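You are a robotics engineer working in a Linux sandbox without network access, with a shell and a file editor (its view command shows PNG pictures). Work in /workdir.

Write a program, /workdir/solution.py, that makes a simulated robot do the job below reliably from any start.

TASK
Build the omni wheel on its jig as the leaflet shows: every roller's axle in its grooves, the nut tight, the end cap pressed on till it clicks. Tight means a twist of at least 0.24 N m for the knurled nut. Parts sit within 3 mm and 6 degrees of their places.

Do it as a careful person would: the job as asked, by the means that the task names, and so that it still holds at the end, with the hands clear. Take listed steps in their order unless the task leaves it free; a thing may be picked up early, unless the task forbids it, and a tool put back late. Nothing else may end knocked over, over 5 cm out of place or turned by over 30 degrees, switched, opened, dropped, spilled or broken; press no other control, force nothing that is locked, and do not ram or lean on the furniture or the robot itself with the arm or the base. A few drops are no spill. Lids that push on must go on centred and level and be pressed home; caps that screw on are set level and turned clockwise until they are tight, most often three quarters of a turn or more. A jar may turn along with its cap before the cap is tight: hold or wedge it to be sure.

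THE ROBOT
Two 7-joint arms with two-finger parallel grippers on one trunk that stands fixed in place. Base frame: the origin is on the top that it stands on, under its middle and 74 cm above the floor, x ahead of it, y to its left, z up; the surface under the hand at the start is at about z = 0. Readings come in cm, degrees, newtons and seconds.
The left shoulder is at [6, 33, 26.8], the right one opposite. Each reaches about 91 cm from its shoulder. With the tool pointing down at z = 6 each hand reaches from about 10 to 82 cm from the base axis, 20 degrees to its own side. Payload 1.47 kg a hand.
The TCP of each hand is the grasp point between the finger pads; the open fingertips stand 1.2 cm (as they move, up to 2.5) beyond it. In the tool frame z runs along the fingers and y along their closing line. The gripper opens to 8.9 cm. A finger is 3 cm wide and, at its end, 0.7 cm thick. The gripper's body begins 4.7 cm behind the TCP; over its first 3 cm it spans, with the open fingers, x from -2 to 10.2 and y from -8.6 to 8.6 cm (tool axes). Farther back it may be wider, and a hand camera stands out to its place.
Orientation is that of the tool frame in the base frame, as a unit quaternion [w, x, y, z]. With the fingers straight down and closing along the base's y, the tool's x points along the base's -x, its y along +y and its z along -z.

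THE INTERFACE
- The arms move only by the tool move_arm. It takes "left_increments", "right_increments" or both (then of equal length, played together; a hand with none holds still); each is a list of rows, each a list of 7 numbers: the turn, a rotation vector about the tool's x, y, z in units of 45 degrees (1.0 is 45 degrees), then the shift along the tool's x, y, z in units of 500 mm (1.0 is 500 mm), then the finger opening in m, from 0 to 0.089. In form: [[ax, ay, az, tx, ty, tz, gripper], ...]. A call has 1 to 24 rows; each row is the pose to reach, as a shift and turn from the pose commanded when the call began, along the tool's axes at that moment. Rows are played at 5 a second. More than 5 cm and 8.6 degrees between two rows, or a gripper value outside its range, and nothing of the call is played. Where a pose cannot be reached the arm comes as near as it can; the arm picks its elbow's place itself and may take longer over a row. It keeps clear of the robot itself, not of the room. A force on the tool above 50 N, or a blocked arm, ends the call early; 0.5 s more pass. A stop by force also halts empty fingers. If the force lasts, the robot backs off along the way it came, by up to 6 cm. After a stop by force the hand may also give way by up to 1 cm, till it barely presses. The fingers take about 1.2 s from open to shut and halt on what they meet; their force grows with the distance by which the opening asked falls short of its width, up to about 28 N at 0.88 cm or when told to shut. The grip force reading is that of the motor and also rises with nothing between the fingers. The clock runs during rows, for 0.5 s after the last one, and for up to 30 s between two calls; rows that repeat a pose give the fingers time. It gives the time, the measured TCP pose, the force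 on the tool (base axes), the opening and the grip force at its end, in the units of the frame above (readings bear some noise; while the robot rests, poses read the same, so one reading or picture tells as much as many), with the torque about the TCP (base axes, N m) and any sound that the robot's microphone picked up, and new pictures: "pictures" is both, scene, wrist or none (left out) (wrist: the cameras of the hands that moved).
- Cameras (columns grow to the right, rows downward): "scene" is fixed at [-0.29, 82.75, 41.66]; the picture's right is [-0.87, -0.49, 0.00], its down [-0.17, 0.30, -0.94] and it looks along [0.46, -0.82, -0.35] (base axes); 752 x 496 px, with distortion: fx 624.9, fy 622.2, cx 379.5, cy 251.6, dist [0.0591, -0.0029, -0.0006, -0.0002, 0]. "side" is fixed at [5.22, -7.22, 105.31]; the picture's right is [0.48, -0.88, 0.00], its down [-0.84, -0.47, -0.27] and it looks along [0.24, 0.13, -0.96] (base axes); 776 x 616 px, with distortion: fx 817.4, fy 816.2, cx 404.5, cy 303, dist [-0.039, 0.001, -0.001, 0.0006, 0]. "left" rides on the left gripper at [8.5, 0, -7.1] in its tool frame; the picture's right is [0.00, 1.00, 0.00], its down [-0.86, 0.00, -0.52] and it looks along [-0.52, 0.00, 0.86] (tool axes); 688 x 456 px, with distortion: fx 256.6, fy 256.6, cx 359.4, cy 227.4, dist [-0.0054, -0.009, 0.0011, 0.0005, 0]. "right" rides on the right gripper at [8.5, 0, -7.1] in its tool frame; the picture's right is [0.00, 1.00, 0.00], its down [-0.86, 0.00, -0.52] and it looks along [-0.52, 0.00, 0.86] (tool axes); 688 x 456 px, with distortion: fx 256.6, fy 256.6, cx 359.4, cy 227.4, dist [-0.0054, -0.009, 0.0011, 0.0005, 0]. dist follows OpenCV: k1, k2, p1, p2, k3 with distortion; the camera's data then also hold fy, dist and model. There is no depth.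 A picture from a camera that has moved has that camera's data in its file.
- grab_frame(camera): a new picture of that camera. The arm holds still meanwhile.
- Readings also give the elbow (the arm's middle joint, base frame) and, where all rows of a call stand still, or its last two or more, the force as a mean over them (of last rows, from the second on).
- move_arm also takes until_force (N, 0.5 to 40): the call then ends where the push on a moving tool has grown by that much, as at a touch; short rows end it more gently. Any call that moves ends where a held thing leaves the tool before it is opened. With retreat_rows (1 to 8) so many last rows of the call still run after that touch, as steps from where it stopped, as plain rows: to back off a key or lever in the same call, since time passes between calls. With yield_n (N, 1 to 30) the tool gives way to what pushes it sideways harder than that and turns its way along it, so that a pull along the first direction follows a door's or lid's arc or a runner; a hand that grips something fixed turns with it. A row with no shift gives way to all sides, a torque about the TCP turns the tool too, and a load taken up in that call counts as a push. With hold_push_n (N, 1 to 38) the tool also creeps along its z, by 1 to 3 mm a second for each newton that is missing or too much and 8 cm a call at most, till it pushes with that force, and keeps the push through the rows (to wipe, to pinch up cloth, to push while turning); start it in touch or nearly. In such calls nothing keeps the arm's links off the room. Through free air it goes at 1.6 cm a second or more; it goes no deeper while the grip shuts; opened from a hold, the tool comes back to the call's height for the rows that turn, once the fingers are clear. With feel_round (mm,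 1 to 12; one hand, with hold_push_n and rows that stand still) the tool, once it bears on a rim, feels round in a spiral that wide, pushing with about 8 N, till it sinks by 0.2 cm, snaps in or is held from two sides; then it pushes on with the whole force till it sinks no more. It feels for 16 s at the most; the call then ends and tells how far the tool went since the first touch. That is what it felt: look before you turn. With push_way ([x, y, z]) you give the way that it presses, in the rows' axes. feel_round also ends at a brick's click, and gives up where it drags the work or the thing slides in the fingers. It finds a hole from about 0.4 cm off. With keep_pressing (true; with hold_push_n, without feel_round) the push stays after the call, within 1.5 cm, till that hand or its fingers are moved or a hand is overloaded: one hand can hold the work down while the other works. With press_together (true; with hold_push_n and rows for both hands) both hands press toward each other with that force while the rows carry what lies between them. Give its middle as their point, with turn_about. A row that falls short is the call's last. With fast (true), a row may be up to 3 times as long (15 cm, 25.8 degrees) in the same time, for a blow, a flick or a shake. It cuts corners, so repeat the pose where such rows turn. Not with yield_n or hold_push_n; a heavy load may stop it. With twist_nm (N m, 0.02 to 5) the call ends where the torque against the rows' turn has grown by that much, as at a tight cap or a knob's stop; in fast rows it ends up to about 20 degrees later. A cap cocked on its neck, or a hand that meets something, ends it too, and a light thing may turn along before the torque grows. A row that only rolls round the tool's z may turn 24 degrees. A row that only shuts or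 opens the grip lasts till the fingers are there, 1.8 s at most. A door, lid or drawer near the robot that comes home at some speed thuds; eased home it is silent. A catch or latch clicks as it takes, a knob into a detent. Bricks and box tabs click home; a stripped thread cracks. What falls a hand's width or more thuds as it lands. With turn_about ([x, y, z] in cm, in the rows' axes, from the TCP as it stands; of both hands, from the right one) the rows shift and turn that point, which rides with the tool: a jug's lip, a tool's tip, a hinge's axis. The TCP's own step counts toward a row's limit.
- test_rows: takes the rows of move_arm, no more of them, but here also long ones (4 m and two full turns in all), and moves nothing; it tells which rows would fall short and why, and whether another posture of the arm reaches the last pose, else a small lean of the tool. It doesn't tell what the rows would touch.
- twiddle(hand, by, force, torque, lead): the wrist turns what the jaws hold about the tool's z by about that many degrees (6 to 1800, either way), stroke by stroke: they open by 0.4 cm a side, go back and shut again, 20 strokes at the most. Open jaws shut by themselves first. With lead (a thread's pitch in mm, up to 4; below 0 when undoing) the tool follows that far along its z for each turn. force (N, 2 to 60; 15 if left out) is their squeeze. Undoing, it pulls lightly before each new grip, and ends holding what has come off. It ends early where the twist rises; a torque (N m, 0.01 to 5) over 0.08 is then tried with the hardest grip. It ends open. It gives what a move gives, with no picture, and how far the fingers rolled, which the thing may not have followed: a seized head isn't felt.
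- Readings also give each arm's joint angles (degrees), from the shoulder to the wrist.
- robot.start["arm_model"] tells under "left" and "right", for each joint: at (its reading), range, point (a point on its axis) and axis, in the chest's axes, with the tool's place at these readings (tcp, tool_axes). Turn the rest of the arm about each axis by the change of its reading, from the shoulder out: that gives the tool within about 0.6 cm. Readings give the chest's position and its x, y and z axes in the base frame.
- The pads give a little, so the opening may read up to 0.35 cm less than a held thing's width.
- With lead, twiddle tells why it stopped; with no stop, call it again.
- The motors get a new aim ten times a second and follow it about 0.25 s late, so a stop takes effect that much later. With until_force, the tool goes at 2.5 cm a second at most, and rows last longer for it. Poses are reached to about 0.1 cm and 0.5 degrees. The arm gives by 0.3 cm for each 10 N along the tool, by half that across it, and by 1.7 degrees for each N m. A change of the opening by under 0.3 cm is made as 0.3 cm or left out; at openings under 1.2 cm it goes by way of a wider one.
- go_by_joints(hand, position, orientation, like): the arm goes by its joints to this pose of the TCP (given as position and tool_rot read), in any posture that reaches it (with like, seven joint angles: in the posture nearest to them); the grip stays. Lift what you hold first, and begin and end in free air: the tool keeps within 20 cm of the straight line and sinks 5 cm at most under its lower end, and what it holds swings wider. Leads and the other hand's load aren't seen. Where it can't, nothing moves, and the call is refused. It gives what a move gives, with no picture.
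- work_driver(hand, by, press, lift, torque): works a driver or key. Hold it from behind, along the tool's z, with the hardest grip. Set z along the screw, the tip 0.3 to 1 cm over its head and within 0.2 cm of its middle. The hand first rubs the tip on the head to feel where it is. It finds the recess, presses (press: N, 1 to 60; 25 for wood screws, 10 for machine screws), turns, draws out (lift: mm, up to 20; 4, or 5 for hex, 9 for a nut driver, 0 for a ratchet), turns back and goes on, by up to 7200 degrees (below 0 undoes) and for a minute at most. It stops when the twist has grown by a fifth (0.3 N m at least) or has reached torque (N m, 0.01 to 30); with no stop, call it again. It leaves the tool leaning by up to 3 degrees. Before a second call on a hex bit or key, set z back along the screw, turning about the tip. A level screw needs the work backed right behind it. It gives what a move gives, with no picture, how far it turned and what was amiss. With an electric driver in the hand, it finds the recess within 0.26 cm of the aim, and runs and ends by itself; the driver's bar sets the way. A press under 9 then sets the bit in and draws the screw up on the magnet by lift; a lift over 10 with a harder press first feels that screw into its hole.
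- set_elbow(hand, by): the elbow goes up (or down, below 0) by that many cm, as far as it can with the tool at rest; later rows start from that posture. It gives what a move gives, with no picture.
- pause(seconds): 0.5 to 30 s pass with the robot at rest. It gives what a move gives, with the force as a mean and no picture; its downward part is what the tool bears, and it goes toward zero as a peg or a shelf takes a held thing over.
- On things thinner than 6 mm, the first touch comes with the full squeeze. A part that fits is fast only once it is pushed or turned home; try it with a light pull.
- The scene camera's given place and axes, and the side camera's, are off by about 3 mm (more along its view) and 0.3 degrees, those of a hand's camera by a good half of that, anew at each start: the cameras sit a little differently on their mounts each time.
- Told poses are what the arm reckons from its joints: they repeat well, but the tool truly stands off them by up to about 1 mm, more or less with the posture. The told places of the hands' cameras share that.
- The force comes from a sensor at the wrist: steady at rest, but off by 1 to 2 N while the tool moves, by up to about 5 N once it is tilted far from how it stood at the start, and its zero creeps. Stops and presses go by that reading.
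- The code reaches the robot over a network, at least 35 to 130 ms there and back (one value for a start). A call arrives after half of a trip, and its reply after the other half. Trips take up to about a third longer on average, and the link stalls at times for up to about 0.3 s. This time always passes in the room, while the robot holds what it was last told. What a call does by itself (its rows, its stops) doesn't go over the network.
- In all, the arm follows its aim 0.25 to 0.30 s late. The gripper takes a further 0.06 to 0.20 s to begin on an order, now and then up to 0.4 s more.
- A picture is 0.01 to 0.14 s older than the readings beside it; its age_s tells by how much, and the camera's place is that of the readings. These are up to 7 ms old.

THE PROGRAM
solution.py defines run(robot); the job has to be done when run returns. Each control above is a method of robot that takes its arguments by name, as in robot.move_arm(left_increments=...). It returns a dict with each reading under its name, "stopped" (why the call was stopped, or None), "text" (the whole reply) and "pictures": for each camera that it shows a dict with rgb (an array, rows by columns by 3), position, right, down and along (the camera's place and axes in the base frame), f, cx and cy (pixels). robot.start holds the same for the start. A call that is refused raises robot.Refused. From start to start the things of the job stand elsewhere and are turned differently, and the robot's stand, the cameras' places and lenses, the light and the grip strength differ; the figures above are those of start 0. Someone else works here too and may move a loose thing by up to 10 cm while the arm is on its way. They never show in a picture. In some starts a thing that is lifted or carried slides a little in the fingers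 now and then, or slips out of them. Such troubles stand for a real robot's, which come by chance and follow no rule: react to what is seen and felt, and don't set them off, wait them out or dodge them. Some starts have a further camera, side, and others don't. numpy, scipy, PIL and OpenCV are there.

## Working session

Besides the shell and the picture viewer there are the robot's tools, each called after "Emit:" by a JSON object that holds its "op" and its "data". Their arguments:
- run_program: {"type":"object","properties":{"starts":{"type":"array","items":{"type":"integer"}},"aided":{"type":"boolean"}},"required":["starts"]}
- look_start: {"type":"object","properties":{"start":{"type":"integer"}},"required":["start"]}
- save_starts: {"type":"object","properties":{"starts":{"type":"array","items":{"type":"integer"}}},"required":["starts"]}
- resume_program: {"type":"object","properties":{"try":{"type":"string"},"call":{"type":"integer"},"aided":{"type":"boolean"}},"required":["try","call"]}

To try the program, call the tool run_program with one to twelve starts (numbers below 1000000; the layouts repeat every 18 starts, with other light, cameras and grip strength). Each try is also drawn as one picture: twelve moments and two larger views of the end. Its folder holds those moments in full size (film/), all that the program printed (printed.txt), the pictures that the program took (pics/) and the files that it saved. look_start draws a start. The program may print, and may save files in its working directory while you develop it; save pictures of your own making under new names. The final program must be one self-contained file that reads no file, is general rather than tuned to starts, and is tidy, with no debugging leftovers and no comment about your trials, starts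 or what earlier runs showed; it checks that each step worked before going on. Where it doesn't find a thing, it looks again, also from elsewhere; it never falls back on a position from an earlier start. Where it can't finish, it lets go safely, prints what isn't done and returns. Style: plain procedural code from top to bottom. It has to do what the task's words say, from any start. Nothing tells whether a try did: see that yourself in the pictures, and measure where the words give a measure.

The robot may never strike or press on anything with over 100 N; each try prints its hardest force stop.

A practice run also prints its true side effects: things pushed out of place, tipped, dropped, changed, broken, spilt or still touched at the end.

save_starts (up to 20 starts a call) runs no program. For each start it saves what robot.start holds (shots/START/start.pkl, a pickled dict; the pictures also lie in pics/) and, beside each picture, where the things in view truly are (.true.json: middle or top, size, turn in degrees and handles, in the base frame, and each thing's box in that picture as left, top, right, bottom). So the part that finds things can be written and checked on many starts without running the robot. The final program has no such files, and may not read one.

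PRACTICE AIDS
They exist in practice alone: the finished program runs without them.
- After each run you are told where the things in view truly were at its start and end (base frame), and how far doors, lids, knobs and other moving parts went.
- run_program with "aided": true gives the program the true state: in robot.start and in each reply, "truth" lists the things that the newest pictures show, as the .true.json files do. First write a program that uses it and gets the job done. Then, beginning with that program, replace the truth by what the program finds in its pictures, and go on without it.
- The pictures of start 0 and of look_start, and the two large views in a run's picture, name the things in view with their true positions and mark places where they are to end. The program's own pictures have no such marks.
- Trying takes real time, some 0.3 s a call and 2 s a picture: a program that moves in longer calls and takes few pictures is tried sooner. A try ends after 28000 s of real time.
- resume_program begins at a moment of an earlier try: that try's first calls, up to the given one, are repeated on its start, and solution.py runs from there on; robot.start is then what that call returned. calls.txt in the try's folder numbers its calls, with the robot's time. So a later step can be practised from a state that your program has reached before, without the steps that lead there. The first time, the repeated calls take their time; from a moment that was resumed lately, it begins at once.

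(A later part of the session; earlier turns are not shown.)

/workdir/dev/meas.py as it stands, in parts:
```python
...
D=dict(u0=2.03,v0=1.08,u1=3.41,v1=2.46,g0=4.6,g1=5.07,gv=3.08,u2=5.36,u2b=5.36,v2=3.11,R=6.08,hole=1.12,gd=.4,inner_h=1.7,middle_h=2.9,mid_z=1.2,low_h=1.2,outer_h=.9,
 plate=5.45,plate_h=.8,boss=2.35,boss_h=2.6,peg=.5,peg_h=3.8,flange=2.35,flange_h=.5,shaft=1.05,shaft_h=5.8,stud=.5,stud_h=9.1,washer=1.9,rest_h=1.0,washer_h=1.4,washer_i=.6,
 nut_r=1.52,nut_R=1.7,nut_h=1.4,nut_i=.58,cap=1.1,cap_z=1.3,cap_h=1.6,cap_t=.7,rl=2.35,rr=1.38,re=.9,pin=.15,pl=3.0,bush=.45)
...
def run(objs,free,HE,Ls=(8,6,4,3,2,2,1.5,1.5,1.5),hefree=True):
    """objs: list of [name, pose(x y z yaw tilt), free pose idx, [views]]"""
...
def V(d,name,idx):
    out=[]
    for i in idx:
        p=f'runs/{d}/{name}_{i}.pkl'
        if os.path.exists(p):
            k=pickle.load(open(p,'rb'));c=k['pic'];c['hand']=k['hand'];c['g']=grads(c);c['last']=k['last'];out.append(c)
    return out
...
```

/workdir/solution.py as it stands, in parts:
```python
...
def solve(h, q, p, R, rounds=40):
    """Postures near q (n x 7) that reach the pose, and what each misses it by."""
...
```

View /workdir/pics/a.png

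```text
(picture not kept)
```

```bash
cd /workdir; python3 - <<'E'
import pickle,json,glob,numpy as np,collections
np.set_printoptions(precision=2,suppress=True,linewidth=170)
s=pickle.load(open('shots/0/start.pkl','rb'))
print(s.keys()); print(s['arm_model']['left']['range'], s['arm_model']['right']['range'])
from scipy.spatial.transform import Rotation as Rot
ext=collections.defaultdict(list)
for k in range(18):
    s=pickle.load(open(f'shots/{k}/start.pkl','rb'))
    out=[]
    for h in('left','right'):
        q=s[h+'_tool_rot'];R=Rot.from_quat(q[1:]+q[:1]).as_matrix();c=s['pictures'][h]
        out+= [R.T@(np.array(c['position'])-s[h+'_position']), R.T@np.array(c['along']), round(c['f']), np.array(s[h+'_position'])]
    print(k,*out, s['chest position'])
    seen=set()
    for f in glob.glob(f'shots/{k}/pics/*.true.json'):
        j=json.load(open(f))
        for t in (j if isinstance(j,list) else j['things']):
            key=(t['name'],tuple(t['centre']))
            if key not in seen: seen.add(key);ext[t['name']].append(t['centre']+[t['yaw']])
for k,v in ext.items(): print(k,len(v),np.min(v,0),np.max(v,0))
E
```

```text
dict_keys(['stopped', 'text', 'clock', 'left_position', 'left_tool_rot', 'left_force', 'left_wrist_torque', 'left_width', 'left_gripper_force', 'left_joint angles', 'left_elbow', 'right_position', 'right_tool_rot', 'right_force', 'right_wrist_torque', 'right_width', 'right_gripper_force', 'right_joint angles', 'right_elbow', 'chest position', 'chest axes', 'pictures', 'arm_model'])
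[[-175.0, 175.0], [-116.0, 118.0], [-175.0, 175.0], [-3.0, 181.0], [-175.0, 175.0], [-95.0, 178.0], [-175.0, 175.0]] [[-175.0, 175.0], [-116.0, 118.0], [-175.0, 175.0], [-3.0, 181.0], [-175.0, 175.0], [-95.0, 178.0], [-175.0, 175.0]]
0 [ 8.4  -0.02 -7.04] [-0.52  0.    0.86] 257 [40.81 21.93 28.82] [ 8.57  0.   -7.03] [-0.52  0.    0.86] 257 [38.11 -9.06 29.45] [0.02, 0.0, 26.81]
1 [ 8.41 -0.04 -7.03] [-0.52 -0.    0.86] 257 [36.68 28.22 34.78] [ 8.57  0.03 -7.04] [-0.52 -0.    0.86] 257 [38.94 -4.05 30.43] [0.0, -0.0, 26.81]
2 [ 8.51 -0.08 -7.07] [-0.52  0.    0.86] 257 [38.57 25.56 35.75] [ 8.49  0.08 -7.04] [-0.52 -0.    0.86] 257 [38.25 -8.41 31.41] [-0.01, 0.02, 26.82]
3 [ 8.43 -0.02 -7.06] [-0.52  0.    0.86] 257 [33.87 19.69 34.  ] [ 8.59  0.03 -7.07] [-0.52  0.    0.86] 257 [38.59 -6.45 31.29] [-0.02, 0.01, 26.79]
4 [ 8.46  0.09 -7.03] [-0.52  0.    0.86] 257 [36.23 28.78 34.85] [ 8.53 -0.09 -7.04] [-0.52  0.    0.86] 257 [46.25 -2.3  31.18] [0.01, 0.01, 26.81]
5 [ 8.44 -0.06 -7.04] [-0.52  0.    0.86] 257 [49.94 39.37 30.42] [ 8.56  0.02 -7.03] [-0.52  0.    0.86] 257 [38.82 -5.31 30.61] [0.01, -0.01, 26.8]
6 [ 8.42  0.03 -7.04] [-0.52 -0.    0.86] 257 [37.19 12.12 30.16] [ 8.57 -0.04 -7.04] [-0.52  0.    0.86] 257 [ 40.18 -22.96  30.98] [-0.0, 0.02, 26.79]
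7 [ 8.42 -0.06 -7.04] [-0.52  0.    0.86] 257 [40.71 22.13 27.42] [ 8.54  0.02 -7.04] [-0.52  0.    0.86] 257 [ 44.79 -11.54  28.44] [-0.01, -0.01, 26.8]
8 [ 8.47  0.04 -7.05] [-0.52  0.    0.86] 257 [49.02  7.17 27.72] [ 8.56 -0.02 -7.07] [-0.52  0.    0.86] 257 [ 40.47 -22.5   32.1 ] [-0.01, -0.01, 26.8]
9 [ 8.5   0.08 -7.04] [-0.52 -0.    0.86] 257 [38.34 38.55 32.12] [ 8.52 -0.09 -7.06] [-0.52 -0.    0.86] 257 [46.22 -2.33 31.69] [-0.0, -0.01, 26.79]
10 [ 8.54  0.06 -7.05] [-0.52  0.    0.86] 257 [34.61 18.23 33.98] [ 8.45 -0.04 -7.06] [-0.52  0.    0.86] 257 [ 37.77 -10.29  31.84] [-0.01, 0.01, 26.78]
11 [ 8.57  0.11 -7.02] [-0.52  0.    0.86] 257 [43.54 45.62 35.08] [ 8.43 -0.08 -7.04] [-0.52  0.    0.86] 257 [46.26 -0.65 29.49] [-0.0, 0.02, 26.8]
12 [ 8.4   0.06 -7.04] [-0.52 -0.    0.86] 257 [36.89 27.98 31.55] [ 8.58 -0.04 -6.99] [-0.52 -0.    0.85] 257 [45.44 -8.64 26.02] [-0.01, -0.0, 26.79]
13 [ 8.4  -0.01 -7.03] [-0.52 -0.    0.86] 257 [35.75 15.95 32.45] [ 8.59  0.01 -7.04] [-0.52  0.    0.86] 257 [ 35.94 -15.71  34.18] [0.02, 0.01, 26.8]
14 [ 8.53 -0.12 -7.02] [-0.52  0.    0.86] 257 [39.15 24.66 31.24] [ 8.51  0.11 -7.03] [-0.52  0.    0.86] 257 [ 37.64 -10.86  31.21] [0.01, 0.01, 26.8]
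15 [ 8.62  0.03 -7.03] [-0.52 -0.    0.86] 257 [38.25 26.02 35.55] [ 8.43 -0.02 -7.01] [-0.52 -0.    0.86] 257 [39.06 -3.7  32.32] [0.01, -0.01, 26.8]
16 [ 8.56 -0.08 -7.02] [-0.52  0.    0.86] 257 [34.8  17.95 33.96] [ 8.47  0.06 -7.04] [-0.52 -0.    0.86] 257 [ 37.41 -11.59  31.03] [-0.01, 0.01, 26.8]
17 [ 8.55  0.08 -7.05] [-0.52 -0.    0.86] 257 [44.28 46.28 25.9 ] [ 8.47 -0.05 -7.05] [-0.52 -0.    0.86] 257 [46.27  0.81 29.76] [-0.01, 0.01, 26.81]
drive hub 18 [   9.1   -7.1    4.5 -174. ] [ 44.6  20.    4.5 114. ]
inner spider 18 [   5.9  -25.     0.8 -156. ] [ 26.3  -3.7   0.8 168. ]
middle spider 18 [  34.2  -24.2    1.5 -177. ] [ 40.9  -6.1   1.5 -75. ]
outer spider 18 [  18.9  -45.6    0.5 -178. ] [ 47.  -26.1   0.5 169. ]
clamp washer 18 [  37.     9.     1.2 -121. ] [ 45.1  30.1   1.2 -74. ]
roller 144 [   2.9  -14.4    1.4 -169. ] [ 45.3  37.3   2.2 178. ]
knurled nut 18 [  12.5   -6.9    0.7 -176. ] [ 49.8  38.    0.7 171. ]
end cap 18 [   9.1   -9.3    0.8 -143. ] [ 44.7  15.2   0.8 145. ]
washer rest 3 [  39.1   17.1    0.9 -107. ] [ 43.6  26.4   0.9 -74. ]
leaflet 12 [ 53.  -15.3  13.3 -91. ] [ 58.4  11.2  13.3 -89. ]
roller holder 3 [ 33.5  16.8   1.1 -87. ] [ 34.7  27.2   1.1 -80. ]
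```

```bash
cd /workdir; python3 - <<'E'
import pickle,json,glob,numpy as np,collections
np.set_printoptions(precision=3,suppress=True,linewidth=170)
from scipy.spatial.transform import Rotation as Rot
for f in sorted(glob.glob('runs/005_start13/[jhm]*.pkl'))[:22]:
    k=pickle.load(open(f,'rb'));h=k['hand'];s=k['last'];c=k['pic']
    q=s[h+'_tool_rot'];R=Rot.from_quat(q[1:]+q[:1]).as_matrix()
    print(f[-12:],R.T@(np.array(c['position'])-s[h+'_position']), R.T@np.array(c['along']),R.T@np.array(c['right']),c['position'],s[h+'_position'],c.get('age_s'))
print(c.keys())
E
```

```text
13/hub_0.pkl [ 8.51   0.11  -7.024] [-0.517  0.001  0.856] [-0.     1.    -0.001] [36.67  2.62 21.16] [36.55, -5.86, 14.1] 0.029
13/hub_1.pkl [ 8.602  0.059 -7.042] [-0.518  0.001  0.855] [ 0.     1.    -0.001] [40.03  2.67 20.78] [33.93, -3.35, 13.7] 0.019
13/hub_2.pkl [ 8.6   -0.006 -7.05 ] [-0.516 -0.     0.857] [0. 1. 0.] [41.47 -0.68 20.76] [32.87, -0.7, 13.71] 0.025
13/hub_3.pkl [ 8.56  -0.083 -7.057] [-0.516 -0.     0.856] [0.001 1.    0.   ] [40.11 -3.98 20.77] [33.98, 1.98, 13.7] 0.042
13/hub_4.pkl [ 8.49  -0.086 -7.044] [-0.516 -0.001  0.856] [-0.002  1.    -0.   ] [36.73 -5.45 20.75] [36.62, 3.06, 13.73] 0.035
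13/hub_5.pkl [ 8.521  0.12  -7.047] [-0.518 -0.001  0.855] [-0.     1.     0.001] [36.69  8.1  18.98] [36.57, -2.92, 18.07] 0.033
13/hub_6.pkl [ 8.622  0.088 -7.082] [-0.518 -0.001  0.856] [-0.001  1.     0.   ] [42.98  5.48 19.  ] [35.05, -2.32, 18.12] 0.031
13/hub_7.pkl [ 8.512  0.086 -6.981] [-0.518 -0.001  0.855] [-0.     1.     0.001] [31.74  7.84 15.69] [37.08, -1.57, 17.72] 0.021
13/jig_0.pkl [ 8.49   0.108 -7.062] [-0.516 -0.     0.856] [-0.001  1.    -0.001] [23.92  3.45 15.64] [23.79, -5.05, 8.59] 0.032
13/jig_1.pkl [ 8.597  0.066 -7.034] [-0.518 -0.     0.856] [0. 1. 0.] [27.46  4.3  14.96] [21.35, -1.73, 7.91] 0.043
13/jig_2.pkl [ 8.58 -0.   -7.06] [-0.517  0.001  0.856] [ 0.     1.    -0.001] [28.95  0.68 14.96] [20.37, 0.7, 7.9] 0.019
13/jig_3.pkl [ 8.51 -0.14 -7.03] [-0.516  0.     0.857] [-0.  1. -0.] [23.85 -4.71 15.88] [23.71, 3.8, 8.85] 0.03
13/jig_4.pkl [ 8.4   -0.051 -7.056] [-0.517 -0.002  0.856] [-0.001  1.     0.001] [20.07 -3.03 15.95] [25.95, 2.94, 8.87] 0.045
13/jig_5.pkl [ 8.398 -0.009 -7.047] [-0.517 -0.001  0.856] [-0.001  1.     0.001] [18.44  0.72 15.92] [26.81, 0.76, 8.84] 0.046
13/jig_6.pkl [ 8.516  0.095 -7.046] [-0.518  0.001  0.856] [0.001 1.    0.   ] [23.95 10.2  14.83] [23.82, -0.7, 13.0] 0.047
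13/jig_7.pkl [ 8.585  0.066 -7.079] [-0.518  0.002  0.855] [ 0.     1.    -0.002] [30.52  7.34 14.88] [22.71, -0.36, 13.0] 0.023
13/jig_8.pkl [ 8.594 -0.06  -7.101] [-0.516  0.001  0.857] [-0.001  1.    -0.001] [33.28  0.74 14.92] [22.29, 0.66, 13.05] 0.022
middle_2.pkl [ 8.626 -0.013 -7.067] [-0.516  0.     0.857] [-0.  1. -0.] [ 39.08 -14.13  17.73] [30.44, -14.16, 10.68] 0.042
middle_3.pkl [ 8.46  -0.098 -7.08 ] [-0.516 -0.     0.857] [0. 1. 0.] [ 34.35 -18.97  17.79] [34.24, -10.51, 10.71] 0.022
middle_4.pkl [ 8.516  0.125 -7.057] [-0.518 -0.001  0.855] [0.    1.    0.001] [34.3  -5.42 16.  ] [34.19, -16.12, 13.2] 0.039
dict_keys(['position', 'right', 'down', 'along', 'f', 'cx', 'cy', 'fy', 'dist', 'model', 'age_s', 'rgb'])
```

```bash
cd /workdir; cat > dev/m5.py <<'E'
exec(open('dev/meas.py').read())
import sys
mode=sys.argv[1]
d='005_start13'
D.update(plate=5.36,plate_h=.82,boss=2.2,boss_h=2.68,peg=.44,peg_h=4.09)
D.update(flange=2.3,flange_h=.58,shaft=1.085,shaft_h=5.89,stud=.5,stud_h=9.06,nut_r=1.59,nut_R=1.79,nut_i=.64,washer_i=.64,cap_z=1.16,bush=.5,rl=2.33,rr=1.4,re=.91,middle_h=2.92)
objs=[['middle',np.array([34.2,-14.2,0,-91.6,0.]),[0,1,3],V(d,'middle',range(5))],['jig',np.array([24,0.5,0,0,0.]),[0,1,3],V(d,'jig',range(9))],
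['hub',np.array([37.75,6.65,0,-67,0.]),[0,1,3],V(d,'hub',range(2,7))],['roller',np.array([19.2,-12.1,1.4,-87,0.]),[0,1,2,3],V(d,'roller',range(5))],
['nut',np.array([40.2,29.9,0,-126,0.]),[0,1,3],V(d,'nut',range(5))],['washer',np.array([39.1,17.1,0,0,0.]),[0,1],V(d,'washer',range(5))]]
for o in objs:
    for c in o[3]:
        s=c['last'];q=s['left_tool_rot'];R=Rot.from_quat(q[1:]+q[:1]).as_matrix()
        if mode in 'pr': c['position']=np.array(s['left_position'])+R@[8.5,0,-7.05]
        if mode=='r':
            a=np.radians(31.15);c['right']=R@[0,1,0];c['along']=R@[-np.sin(a),0,np.cos(a)];c['down']=np.cross(c['along'],c['right'])
HE={'left':np.array([-0.119,  0.229, -0.309,  0.137, -0.027, -0.089])}
obs=run(objs,[],HE,Ls=(5,4,3,2,2,1.5,1.5))
E
for m in n p r; do python3 dev/m5.py $m; done
```

```text
med res 0.23684674174166795 9346
{}
{'left': array([-0.103,  0.222, -0.329,  0.187,  0.003, -0.024])}
middle [ 34.248 -14.189   0.    -91.647   0.   ]
jig [24.068  0.507  0.    -0.034  0.   ]
hub [ 37.828   6.653   0.    -67.608   0.   ]
roller [ 19.274 -12.117   1.281 -87.012   0.   ]
nut [  40.244   29.861    0.    -126.016    0.   ]
washer [39.218 17.07   0.     0.     0.   ]
med res 0.23777246589887788 9297
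{}
{'left': array([-0.141,  0.186, -0.351,  0.34 , -0.197,  0.079])}
middle [ 34.128 -14.22    0.    -91.452   0.   ]
jig [23.961  0.498  0.     0.02   0.   ]
hub [ 37.697   6.643   0.    -67.404   0.   ]
roller [ 19.167 -12.116   1.314 -86.83    0.   ]
nut [  40.147   29.85     0.    -125.802    0.   ]
washer [39.097 17.062  0.     0.     0.   ]
med res 0.2912468467605662 9296
{}
{'left': array([-0.134,  0.204, -0.346,  0.23 , -0.166,  0.109])}
middle [ 34.129 -14.21    0.    -91.454   0.   ]
jig [23.953  0.51   0.     0.006  0.   ]
hub [ 37.689   6.648   0.    -67.329   0.   ]
roller [ 19.155 -12.097   1.321 -86.722   0.   ]
nut [  40.138   29.846    0.    -125.742    0.   ]
washer [39.096 17.073  0.     0.     0.   ]
```

```bash
cd /workdir; mkdir -p src; cat > src/a_base.py <<'E'
"""Builds the omni wheel on its jig. Lengths are in cm, angles in degrees, poses are 4 x 4 matrices."""
import functools
import itertools
import math

import cv2
import numpy as np
from numpy.linalg import inv, norm
from scipy.spatial.transform import Rotation

HANDS = ("left", "right")
DOWN = np.diag([-1.0, 1.0, -1.0, 1.0])  # fingers down, camera looking along x
NOW = {}     # the robot, its newest readings, and for each hand its opening and what it holds
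ARM = {}     # kinematics of each arm
MOUNT = {}   # pose of each hand's camera in its tool frame
ROOM = {}    # the wall on the right and the leaflet
THINGS = []  # what has been found: kind, pose, and whether it is built in


# ---------------------------------------------------------------- poses

def pose(place=(0, 0, 0), yaw=0, pitch=0, roll=0):
    T = np.eye(4)
    T[:3, :3] = Rotation.from_euler("ZYX", [yaw, pitch, roll], degrees=True).as_matrix()
    T[:3, 3] = place
    return T


def put(T, points):
    return np.asarray(points) @ T[:3, :3].T + T[:3, 3]


def nudged(T, step, axes=np.eye(3)):
    """T shifted by step[:3] and turned about its own origin by step[3:], both along the given axes."""
    step = np.r_[step, np.zeros(6 - len(step))]
    out = T.copy()
    out[:3, 3] += axes @ step[:3]
    out[:3, :3] = Rotation.from_rotvec(axes @ step[3:], degrees=True).as_matrix() @ T[:3, :3]
    return out


def raised(T, height):
    return nudged(T, [0, 0, height])


def step_between(A, B, axes=np.eye(3)):
    """The step that nudges A into B."""
    turn = Rotation.from_matrix(B[:3, :3] @ A[:3, :3].T).as_rotvec(degrees=True)
    return np.r_[axes.T @ (B[:3, 3] - A[:3, 3]), axes.T @ turn]


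def yaw_of(T):
    return math.degrees(math.atan2(T[1, 0], T[0, 0]))


def tool(hand):
    T = pose(NOW["reply"][hand + "_position"])
    T[:3, :3] = Rotation.from_quat(np.roll(NOW["reply"][hand + "_tool_rot"], -1)).as_matrix()
    return T


def joints(hand):
    return np.array(NOW["reply"][hand + "_joint angles"], float)


def width(hand):
    return NOW["reply"][hand + "_width"]


def other(hand):
    return HANDS[hand == "left"]


E
cat > src/c_arms.py <<'E'
# ---------------------------------------------------------------- arms

# Balls that enclose the right arm (the left is its mirror): link, place from the shoulder at zero angles, radius.
LINK_BALLS = np.array([
    [1, 0, 7, 0, 5.2], [1, 0, 7, 8, 5.2], [1, 0, 3.5, 13, 5], [1, 0, 0, 18, 5], [2, 2, 0, 24, 5],
    [2, 5.25, 0, 29.3, 5.2], [3, 5.25, -8, 29.3, 5.5], [3, 1.5, -7.5, 35, 5.2], [3, -2.5, -4, 41, 4.8],
    [3, -2.5, 0, 46, 4.5], [4, -2.5, -1, 52, 4.3], [4, -2.5, -5, 58, 4], [4, -2.5, -6, 63.5, 4.3],
    [5, -2.5, 0, 63.5, 4.3], [5, -10.1, 0, 62, 4.5], [5, -10.1, 0, 68, 4.3]])
TOOL_BALLS = np.array([[0, 0, -14, 4.3], [0, 0, -8.5, 4], [8.7, 0, -8, 2.3], [5.5, 0, -10.5, 1.5],
                       [-3.5, 0, -10, 2.3], [0, 4.5, -6, 2.2], [0, -4.5, -6, 2.2], [0, 0, 0, 2.5]])
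RADII = np.r_[LINK_BALLS[:, 4], TOOL_BALLS[:, 3]]
HIGH = 20  # height of the TCP at which a hand and its load pass over everything on the table


def load_arms(start):
    chest, axes = np.array(start["chest position"], float), np.array(start["chest axes"], float).T
    for hand, told in start["arm_model"].items():
        axis = np.array(told["axis"]) @ axes.T
        ARM[hand] = {"at": np.array(told["at"]), "range": np.array(told["range"]).T,
                     "point": np.array(told["point"]) @ axes.T + chest, "axis": axis / norm(axis, axis=1)[:, None],
                     "tcp": axes @ told["tcp"] + chest, "tool": axes @ np.array(told["tool_axes"]).T}
        point, axis, tcp, R, _ = [part[0] for part in forward(hand, np.zeros((1, 7)))]
        ARM[hand].update(at=np.zeros(7), point=point, axis=axis, tcp=tcp, tool=R,
                         balls=point[0] + LINK_BALLS[:, 1:4] * [1, 1 if hand == "right" else -1, 1])


def forward(hand, q):
    """Joint points, joint axes, TCP, tool axes and link turns for the postures q (n x 7)."""
    arm, n = ARM[hand], len(q)
    R, shift = np.tile(np.eye(3), (n, 1, 1)), np.zeros((n, 3))
    points, axes, turns = np.empty((n, 7, 3)), np.empty((n, 7, 3)), np.empty((n, 7, 3, 3))
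    angles = np.radians(q - arm["at"])[..., None, None]
    for i, (point, (x, y, z)) in enumerate(zip(arm["point"], arm["axis"])):
        points[:, i], axes[:, i] = R @ point + shift, R @ arm["axis"][i]
        K = np.array([[0, -z, y], [z, 0, -x], [-y, x, 0]])
        R = turns[:, i] = R @ (np.eye(3) + np.sin(angles[:, i]) * K + (1 - np.cos(angles[:, i])) * (K @ K))
        shift = points[:, i] - R @ point
    return points, axes, R @ arm["tcp"] + shift, R @ arm["tool"], turns


def reach(hand, q, T, rounds):
    """Moves the postures q by the least joint motion to the tool pose T; also tells which got there."""
    for _ in range(rounds):
        points, axes, tcp, R, _ = forward(hand, q)
        miss = np.c_[(T[:3, 3] - tcp) / 30, Rotation.from_matrix(T[:3, :3] @ R.transpose(0, 2, 1)).as_rotvec()]
        J = np.concatenate([np.cross(axes, tcp[:, None] - points) / 30, axes], 2)
        dq = np.degrees(J @ np.linalg.solve(J.transpose(0, 2, 1) @ J + 1e-3 * np.eye(6), miss[..., None]))[..., 0]
        q = np.clip(q + dq * np.minimum(1, 25 / (abs(dq).max(1, keepdims=True) + 1e-9)), *ARM[hand]["range"])
    return q, norm(miss, axis=1) < 3e-3


def arm_balls(hand, q):
    points, _, tcp, R, turns = forward(hand, q)
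    k = LINK_BALLS[:, 0].astype(int)
    links = points[:, k] + np.einsum("nkij,kj->nki", turns[:, k], ARM[hand]["balls"] - ARM[hand]["point"][k])
    return np.concatenate([links, tcp[:, None] + TOOL_BALLS[:, :3] @ R.transpose(0, 2, 1)], 1)


def rod_distance(points, a, b):
    a, along = np.array(a, float), np.subtract(b, a)
    t = np.clip((points - a) @ along / (along @ along), 0, 1)
    return norm(points - a - t[..., None] * along, axis=-1)


def room_distance(points):
    """Distance of points from the walls, the leaflet and the robot's camera mast."""
    x, y, z = np.moveaxis(put(inv(ROOM["leaflet"]), points), -1, 0)
    board = np.maximum.reduce([0.587 * z - 0.81 * x, abs(y) - 21, z - 26.5])
    return np.minimum.reduce([board, 20.5 - x, points[..., 1] - ROOM["wall"],
                              rod_distance(points, [-1, 0, 5], [4, 0, 7]) - 4,
                              rod_distance(points, [0, 0, 8], [-20, 0, 80]) - 2.5])


def arm_clearance(hand, q):
    """For each posture, the least gap between the arm and the room, the robot and the parts' height."""
    balls, links = arm_balls(hand, q), len(LINK_BALLS)
    gap = room_distance(balls)
    gap[:, links:] += 1
    gap[:, :links] = np.minimum(gap[:, :links], balls[:, :links, 2] - 11)
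    for side in HANDS:
        shoulder, k = ARM[side]["point"][0], 8 * (side == hand)
        gap[:, k:] = np.minimum(gap[:, k:], rod_distance(balls[:, k:], shoulder * [1, 1, 0], shoulder) - 5.2)
    gap[:, 12:] = np.minimum(gap[:, 12:], (norm(balls[:, 12:, None] - balls[:, None, :4], axis=-1) - RADII[:4]).min(2))
    return (gap - RADII).min(1)


def gap_between_arms(hand, q, q_other):
    apart = norm(arm_balls(hand, q)[:, :, None] - arm_balls(other(hand), q_other[None])[0], axis=-1)
    return (apart - RADII - RADII[:, None]).min((1, 2))


def posture_cost(hand, q):
    low, high = ARM[hand]["range"]
    slack, gap = np.minimum(q - low, high - q) - [0, 0, 0, 6, 0, 0, 0], arm_clearance(hand, q)
    return ((np.maximum(0, 15 - slack) ** 2).sum(1) / 10 + 3 * np.maximum(0, 5 - gap) ** 2
            + 1000 * ((gap < 0.5) | (slack.min(1) < 3)))


def postures(hand, poses):
    """Postures for the first pose from which the arm follows the others, best first, with their costs."""
    aim = poses[0][:3, 3] - ARM[hand]["point"][0]
    bearing = math.degrees(math.atan2(aim[1], aim[0])) * (1 if hand == "right" else -1)
    seeds = [[bearing + swing, lift, -swing * k, 130, -0.3 * swing, 70, roll] for swing in range(-100, 101, 20)
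             for lift, k in ((-20, 1), (20, 1), (-50, 0.7)) for roll in (-100, 100)]
    first, ok = reach(hand, np.array([joints(hand)] + seeds), poses[0], 24)
    q = first = first[ok]
    if not len(q):
        return q, np.zeros(0)
    cost = posture_cost(hand, q)
    for T in poses[1:]:
        q, ok = reach(hand, q, T, 7)
        cost = np.maximum(cost, posture_cost(hand, q) + 1000 * ~ok)
    cost += (abs(first[:, 2]) + abs(first[:, 4])) / 20 + abs(first - joints(hand)).sum(1) / 60
    order = [i for i in np.argsort(cost) if cost[i] < 1000]
    return first[order], cost[order]


def call(name, **arguments):
    NOW["reply"] = getattr(NOW["robot"], name)(**arguments)
    return NOW["reply"]


def move(hand, T, opening=None, step=3.0, rest=0, **options):
    """Moves the tool along a straight line to T, or holds it still for None. Tells why it stopped early, if so."""
    if opening is not None:
        NOW[hand]["opening"] = opening
    while True:
        here = tool(hand)
        way = np.zeros(6) if T is None else step_between(here, T, here[:3, :3])
        count = max(1, math.ceil(max(norm(way[:3]) / step, norm(way[3:]) / 7)))
        shares = np.minimum(1, np.arange(1, count + rest + 1) / count)[:24]
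        rows = [[*(way[3:] * s / 45), *(way[:3] * s / 50), NOW[hand]["opening"] / 100] for s in shares]
        reply = call("move_arm", **{hand + "_increments": np.array(rows).tolist()}, **options)
        if reply["stopped"] or count <= 24 or norm(step_between(here, tool(hand))) < 1:
            return reply["stopped"]


def settle(hand, T):
    """Takes out what a move has left of its way to T."""
    for _ in range(3):
        miss = step_between(tool(hand), T)
        if norm(miss[:3]) < 0.025 and norm(miss[3:]) < 0.25:
            break
        move(hand, T)


def grip(hand, opening):
    move(hand, None, opening, rest=2)


def lift(hand):
    here = tool(hand)
    if here[2, 3] < HIGH - 0.5:
        return move(hand, raised(here, HIGH - here[2, 3]))


def swing(hand, poses):
    """Goes by the joints to the first pose, in a posture that suits the others too, if a clear way exists."""
    start = joints(hand)
    for q in postures(hand, poses)[0][:25]:
        way = start + np.linspace(0, 1, 21)[:, None] * (q - start)
        gap = np.minimum(arm_clearance(hand, way), gap_between_arms(hand, way, joints(other(hand))) - 1.5)
        heights = forward(hand, way)[2][:, 2]
        if gap.min() < min(1, gap[0] - 0.1, gap[-1] - 0.1) or gap[-1] < 0.5 or heights.min() < HIGH - 2.5:
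            continue
        try:
            call("go_by_joints", hand=hand, position=poses[0][:3, 3].tolist(), like=q.tolist(),
                 orientation=np.roll(Rotation.from_matrix(poses[0][:3, :3]).as_quat(), 1).tolist())
            return True
        except NOW["robot"].Refused:
            continue
    return False


def rest_pose(hand):
    return pose([33, 37 if hand == "left" else -33, 33]) @ DOWN


def park(hand):
    if norm(tool(hand)[:3, 3] - rest_pose(hand)[:3, 3]) > 1:
        lift(hand)
        swing(hand, [rest_pose(hand)])


def above(T):
    return raised(T, max(0, HIGH - T[2, 3]))


def travel(hand, *poses):
    """Brings the tool over the table to above the first pose, ready to go on through all of them."""
    park(other(hand))
    lift(hand)
    poses = [above(poses[0]), *poses]
    if not swing(hand, poses):
        park(hand)
        if not swing(hand, poses):
            return False
    return norm(step_between(tool(hand), poses[0])[:3]) < 1


E
cat > dev/hooks.py <<'E'
# ---- dev hooks
import pickle, time
np.set_printoptions(precision=2, suppress=True, linewidth=200)
def _extra(r):
    return " | ".join(l for l in r["text"].splitlines() if not l.startswith(("clock", "left_", "right_", "chest", "left joints", "right joints")))
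_call = call
_N = [0]
def call(name, **a):
    r = _call(name, **a)
    _N[0] += 1
    ex = _extra(r)
    if ex or r["stopped"]:
        print("      [%d %s t=%.0f] stopped=%s | %s" % (_N[0], name, r.get("clock", 0), r["stopped"], ex[:400]))
    return r
E
cat > dev/e4.py <<'E'
def run(robot):
    NOW.update(robot=robot, reply=robot.start, left={"opening": 8.9}, right={"opening": 8.9})
    load_arms(robot.start)
    ROOM.update(wall=-53.0, leaflet=pose([43, 0, 0]))
    out = []
    for hand, ys in (("left", (5, 21, 37)), ("right", (-5, -20, -35))):
        for y in ys:
            ok = travel(hand, pose([33, y, 29], 0, 22) @ DOWN)
            r = robot.grab_frame(camera=hand)
            print(hand, y, ok, joints(hand), NOW["reply"]["clock"])
            out.append({"pic": r["pictures"][hand], "hand": hand, "reply": {k: v for k, v in NOW["reply"].items() if k != "pictures"}, "truth": r["truth"]})
    pickle.dump({"views": out, "start": dict(robot.start)}, open("survey.pkl", "wb"))
E
cat src/a_base.py src/c_arms.py dev/hooks.py dev/e4.py > solution.py
```

```text
(no output)
```

Emit:
{"op": "run_program", "data": {"starts": [18,19,20], "aided": true}}

```text
start 18: the program ran to its end; ended at 31 s after 14 calls; force stops 0; side effects: none; picture: runs/006_start18/film.png
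truly, at the start (base frame, cm): drive hub middle [40.3, 11.0, 4.5], turned -108.0 degrees; inner spider middle [15.8, -6.8, 0.8], turned -14.0 degrees; middle spider middle [40.5, -10.9, 1.5], turned -90.0 degrees; outer spider middle [32.1, -28.8, 0.5], turned -17.0 degrees; clamp washer middle [43.6, 19.7, 1.2], turned -107.0 degrees; roller middle [24.8, 35.6, 2.0], turned -95.0 degrees; roller middle [22.8, 18.2, 1.5], turned 19.0 degrees; roller middle [5.7, 13.7, 1.4], turned 14.0 degrees; roller middle [45.3, 1.1, 1.4], turned 1.0 degrees; roller middle [31.8, 12.9, 1.4], turned 98.0 degrees; roller middle [35.5, 27.9, 2.0], turned -93.0 degrees; roller middle [35.2, 23.3, 2.0], turned -93.0 degrees; roller middle [20.7, 3.6, 1.4], turned 70.0 degrees; knurled nut middle [49.8, 32.0, 0.7], turned -73.0 degrees; end cap middle [31.4, -6.0, 0.8], turned -104.0 degrees; roller holder middle [35.3, 25.6, 1.1], turned -93.0 degrees
truly, at the end (base frame, cm): drive hub middle [40.3, 11.0, 4.5], turned -108.0 degrees; inner spider middle [15.8, -6.8, 0.8], turned -14.0 degrees; middle spider middle [40.5, -10.9, 1.5], turned -90.0 degrees; outer spider middle [32.1, -28.8, 0.5], turned -17.0 degrees; clamp washer middle [43.6, 19.7, 1.2], turned -107.0 degrees; roller middle [24.8, 35.6, 2.0], turned -95.0 degrees; roller middle [22.8, 18.2, 1.5], turned 19.0 degrees; roller middle [5.7, 13.7, 1.4], turned 14.0 degrees; roller middle [45.3, 1.1, 1.4], turned 1.0 degrees; roller middle [31.8, 12.9, 1.4], turned 98.0 degrees; roller middle [35.5, 27.9, 2.0], turned -93.0 degrees; roller middle [35.2, 23.3, 2.0], turned -93.0 degrees; roller middle [20.7, 3.6, 1.4], turned 70.0 degrees; knurled nut middle [49.8, 32.0, 0.7], turned -73.0 degrees; end cap middle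 [31.4, -6.0, 0.8], turned -104.0 degrees; roller holder middle [35.3, 25.6, 1.1], turned -93.0 degrees
left 5 True [  41.7   -3.3   -3.9  109.7   13.    91.3 -143.8] 8.8
left 21 True [  28.4  -18.3   -8.9  123.6    4.8   95.  -159.8] 10.3
left 37 True [  59.8  -38.   -50.1  124.6  -20.8  103.7 -159.2] 12.1
right -5 True [  25.5   -3.2   11.8  109.5   13.8   91.8 -144.7] 20.4
right -20 True [  23.3  -17.1   -3.1  122.7    6.7   95.1 -160. ] 22.6
right -35 True [-52.5 -29.4  39.5 125.8  11.   99.  159.5] 30.6

start 19: the program ran to its end; ended at 35 s after 14 calls; force stops 0; side effects: none; picture: runs/006_start19/film.png
truly, at the start (base frame, cm): drive hub middle [44.0, 10.7, 4.5], turned -87.0 degrees; inner spider middle [22.5, -14.8, 0.8], turned 34.0 degrees; middle spider middle [40.9, -14.2, 1.5], turned -91.0 degrees; outer spider middle [20.8, -31.8, 0.5], turned -178.0 degrees; clamp washer middle [45.1, 18.3, 1.2], turned -82.0 degrees; roller middle [25.3, 29.6, 2.0], turned -90.0 degrees; roller middle [25.3, 25.0, 2.0], turned -90.0 degrees; roller middle [16.4, 0.9, 1.4], turned -71.0 degrees; roller middle [25.1, 12.3, 1.5], turned 38.0 degrees; roller middle [34.7, 29.7, 2.0], turned -89.0 degrees; roller middle [36.0, 8.1, 1.4], turned 147.0 degrees; roller middle [8.8, 8.6, 1.4], turned 12.0 degrees; roller middle [24.7, 3.3, 2.2], turned 96.0 degrees; knurled nut middle [42.7, 30.3, 0.7], turned -119.0 degrees; end cap middle [39.5, -2.3, 0.8], turned 50.0 degrees; washer rest middle [45.1, 18.3, 0.9], turned -82.0 degrees
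truly, at the end (base frame, cm): drive hub middle [44.0, 10.7, 4.5], turned -87.0 degrees; inner spider middle [22.5, -14.8, 0.8], turned 34.0 degrees; middle spider middle [40.9, -14.2, 1.5], turned -91.0 degrees; outer spider middle [20.8, -31.8, 0.5], turned -178.0 degrees; clamp washer middle [45.1, 18.3, 1.2], turned -82.0 degrees; roller middle [25.3, 29.6, 2.0], turned -90.0 degrees; roller middle [25.3, 25.0, 2.0], turned -90.0 degrees; roller middle [16.4, 0.9, 1.4], turned -71.0 degrees; roller middle [25.1, 12.3, 1.5], turned 38.0 degrees; roller middle [34.7, 29.7, 2.0], turned -89.0 degrees; roller middle [36.0, 8.1, 1.4], turned 147.0 degrees; roller middle [8.8, 8.6, 1.4], turned 12.0 degrees; roller middle [24.7, 3.3, 2.2], turned 96.0 degrees; knurled nut middle [42.7, 30.3, 0.7], turned -119.0 degrees; end cap middle [39.5, -2.3, 0.8], turned 50.0 degrees; roller holder middle [34.8, 22.8, 1.1], turned -89.0 degrees
left 5 True [  17.1   -3.4   20.   109.5   14.    91.8 -145. ] 13.6
left 21 True [  21.6  -18.    -3.1  123.6    6.1   95.1 -161.8] 14.9
left 37 True [  59.9  -38.   -50.2  124.5  -20.6  103.6 -159.4] 16.8
right -5 True [  25.    -3.4   12.2  109.5   13.8   91.8 -144.6] 24.8
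right -20 True [  23.3  -17.    -3.   122.7    6.5   95.  -160. ] 26.8
right -35 True [-52.8 -29.8  39.6 125.9  11.2  99.1 159.4] 34.6

start 20: the program ran to its end; ended at 29 s after 14 calls; force stops 0; side effects: none; picture: runs/006_start20/film.png
truly, at the start (base frame, cm): drive hub middle [12.4, 20.0, 4.5], turned -24.0 degrees; inner spider middle [16.0, -11.0, 0.8], turned -34.0 degrees; middle spider middle [40.5, -9.5, 1.5], turned -90.0 degrees; outer spider middle [24.8, -33.1, 0.5], turned -27.0 degrees; clamp washer middle [42.6, 22.9, 1.2], turned -81.0 degrees; roller middle [33.7, 2.5, 2.2], turned 106.0 degrees; roller middle [42.8, 10.9, 1.4], turned -169.0 degrees; roller middle [15.7, 12.5, 1.4], turned 72.0 degrees; roller middle [22.0, 21.7, 2.0], turned -87.0 degrees; roller middle [38.1, 14.1, 1.4], turned 58.0 degrees; roller middle [34.8, 30.3, 2.0], turned -98.0 degrees; roller middle [25.4, 9.8, 2.2], turned 147.0 degrees; roller middle [33.6, 21.2, 2.0], turned -98.0 degrees; knurled nut middle [43.0, 35.2, 0.7], turned -97.0 degrees; end cap middle [39.7, 2.6, 0.8], turned -81.0 degrees; washer rest middle [42.6, 22.9, 0.9], turned -81.0 degrees
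truly, at the end (base frame, cm): drive hub middle [12.4, 20.0, 4.5], turned -24.0 degrees; inner spider middle [16.0, -11.0, 0.8], turned -34.0 degrees; middle spider middle [40.5, -9.5, 1.5], turned -90.0 degrees; outer spider middle [24.8, -33.1, 0.5], turned -27.0 degrees; clamp washer middle [42.6, 22.9, 1.2], turned -81.0 degrees; roller middle [33.7, 2.5, 2.2], turned 106.0 degrees; roller middle [42.8, 10.9, 1.4], turned -169.0 degrees; roller middle [15.7, 12.5, 1.4], turned 72.0 degrees; roller middle [22.0, 21.7, 2.0], turned -87.0 degrees; roller middle [38.1, 14.1, 1.4], turned 58.0 degrees; roller middle [34.8, 30.3, 2.0], turned -98.0 degrees; roller middle [25.4, 9.8, 2.2], turned 147.0 degrees; roller middle [33.6, 21.2, 2.0], turned -98.0 degrees; knurled nut middle [43.0, 35.2, 0.7], turned -97.0 degrees; end cap middle [39.7, 2.6, 0.8], turned -81.0 degrees; roller holder middle [34.5, 28.0, 1.1], turned -98.0 degrees
left 5 True [  42.9   -3.2   -5.   109.5   12.9   91.5 -143.7] 8.6
left 21 True [  28.2  -18.1   -8.4  123.5    4.9   95.1 -159.8] 10.6
left 37 True [  59.7  -38.   -49.9  124.7  -20.6  103.6 -159.1] 12.3
right -5 True [  25.2   -3.4   12.2  109.6   13.6   91.6 -144.5] 20.6
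right -20 True [  23.2  -17.    -3.2  122.7    6.6   95.2 -160.3] 22.0
right -35 True [-51.8 -29.4  39.2 126.   10.7  98.8 159.7] 29.1
```

```bash
cd /workdir; cat > dev/show.py <<'E'
import pickle,sys,cv2,numpy as np
d=pickle.load(open(sys.argv[1],'rb'))
ims=[v['pic']['rgb'][...,::-1] for v in d['views']]
cv2.imwrite('pics/a.png',np.vstack([np.hstack(ims[:3]),np.hstack(ims[3:6])]))
E
python3 dev/show.py runs/006_start19/survey.pkl
```

```text
(no output)
```

View /workdir/pics/a.png

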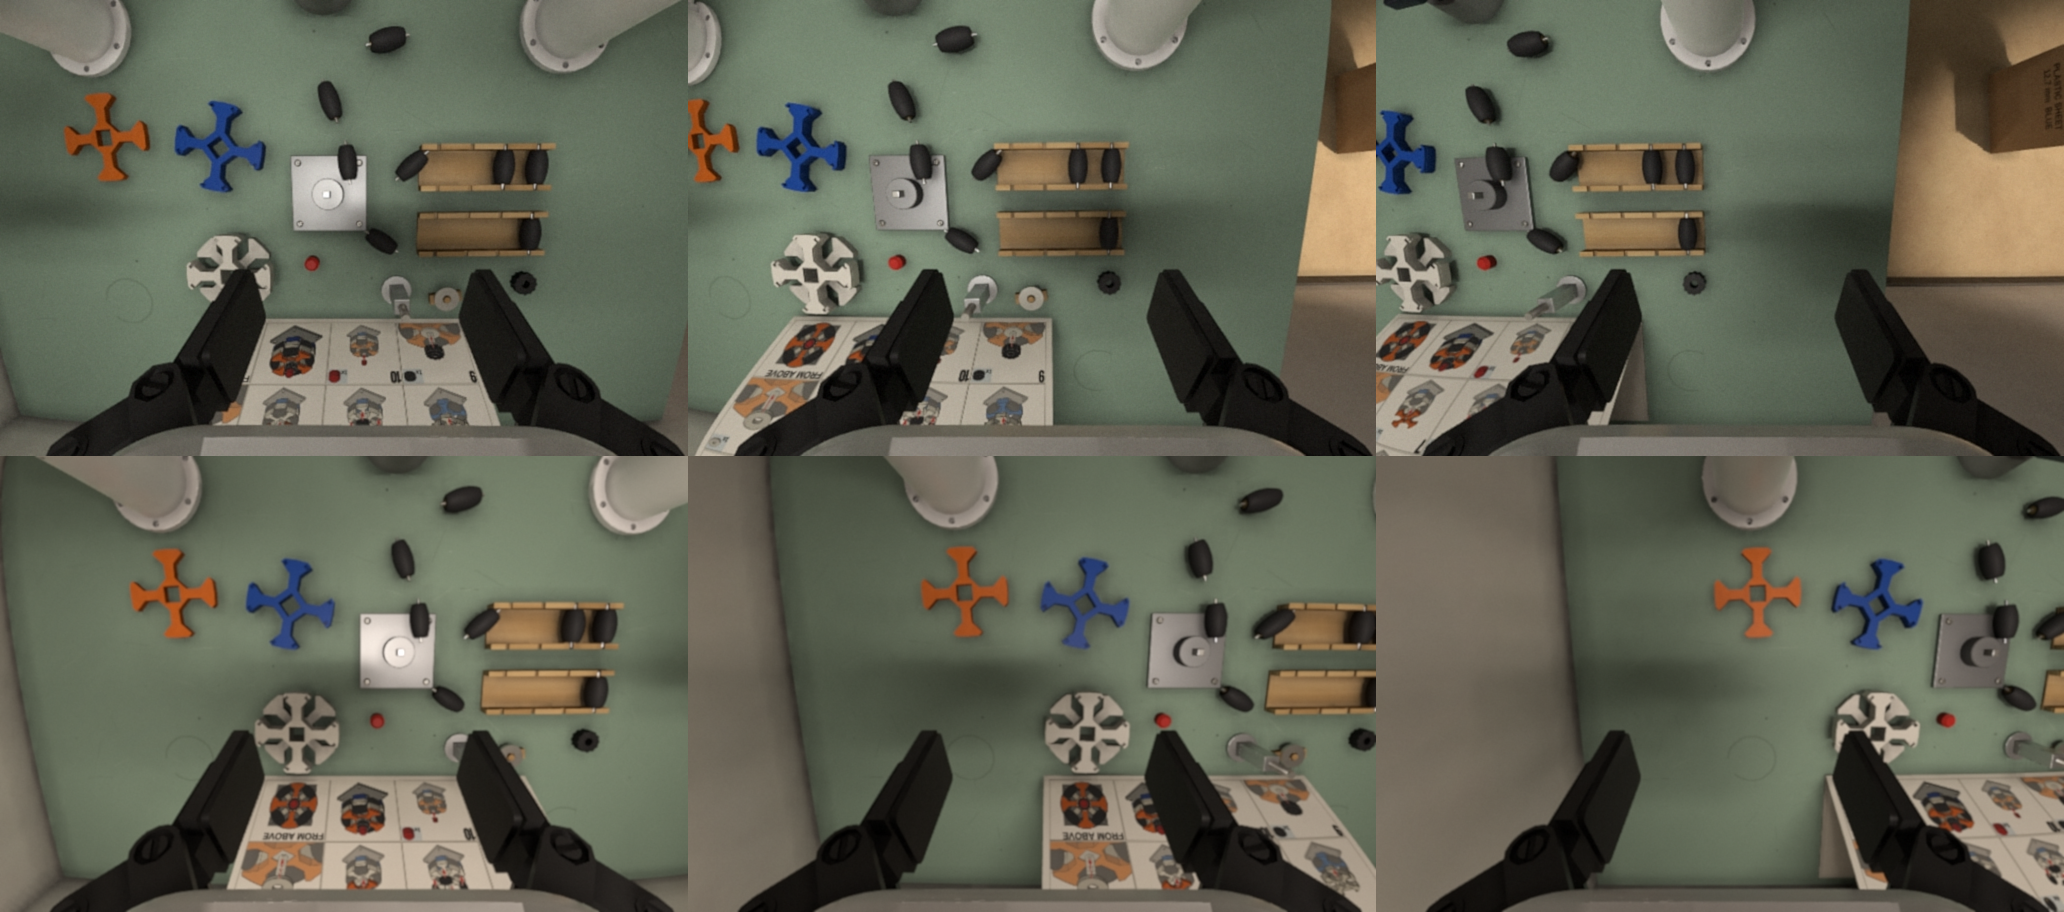

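```bash
cd /workdir; sed -i 's/pose(\[33, y, 29\], 0, 22)/pose([31, y, 29], 0, 26)/; /print(hand/d' dev/e4.py; cat src/a_base.py src/c_arms.py dev/hooks.py dev/e4.py > solution.py
```

```text
(no output)
```

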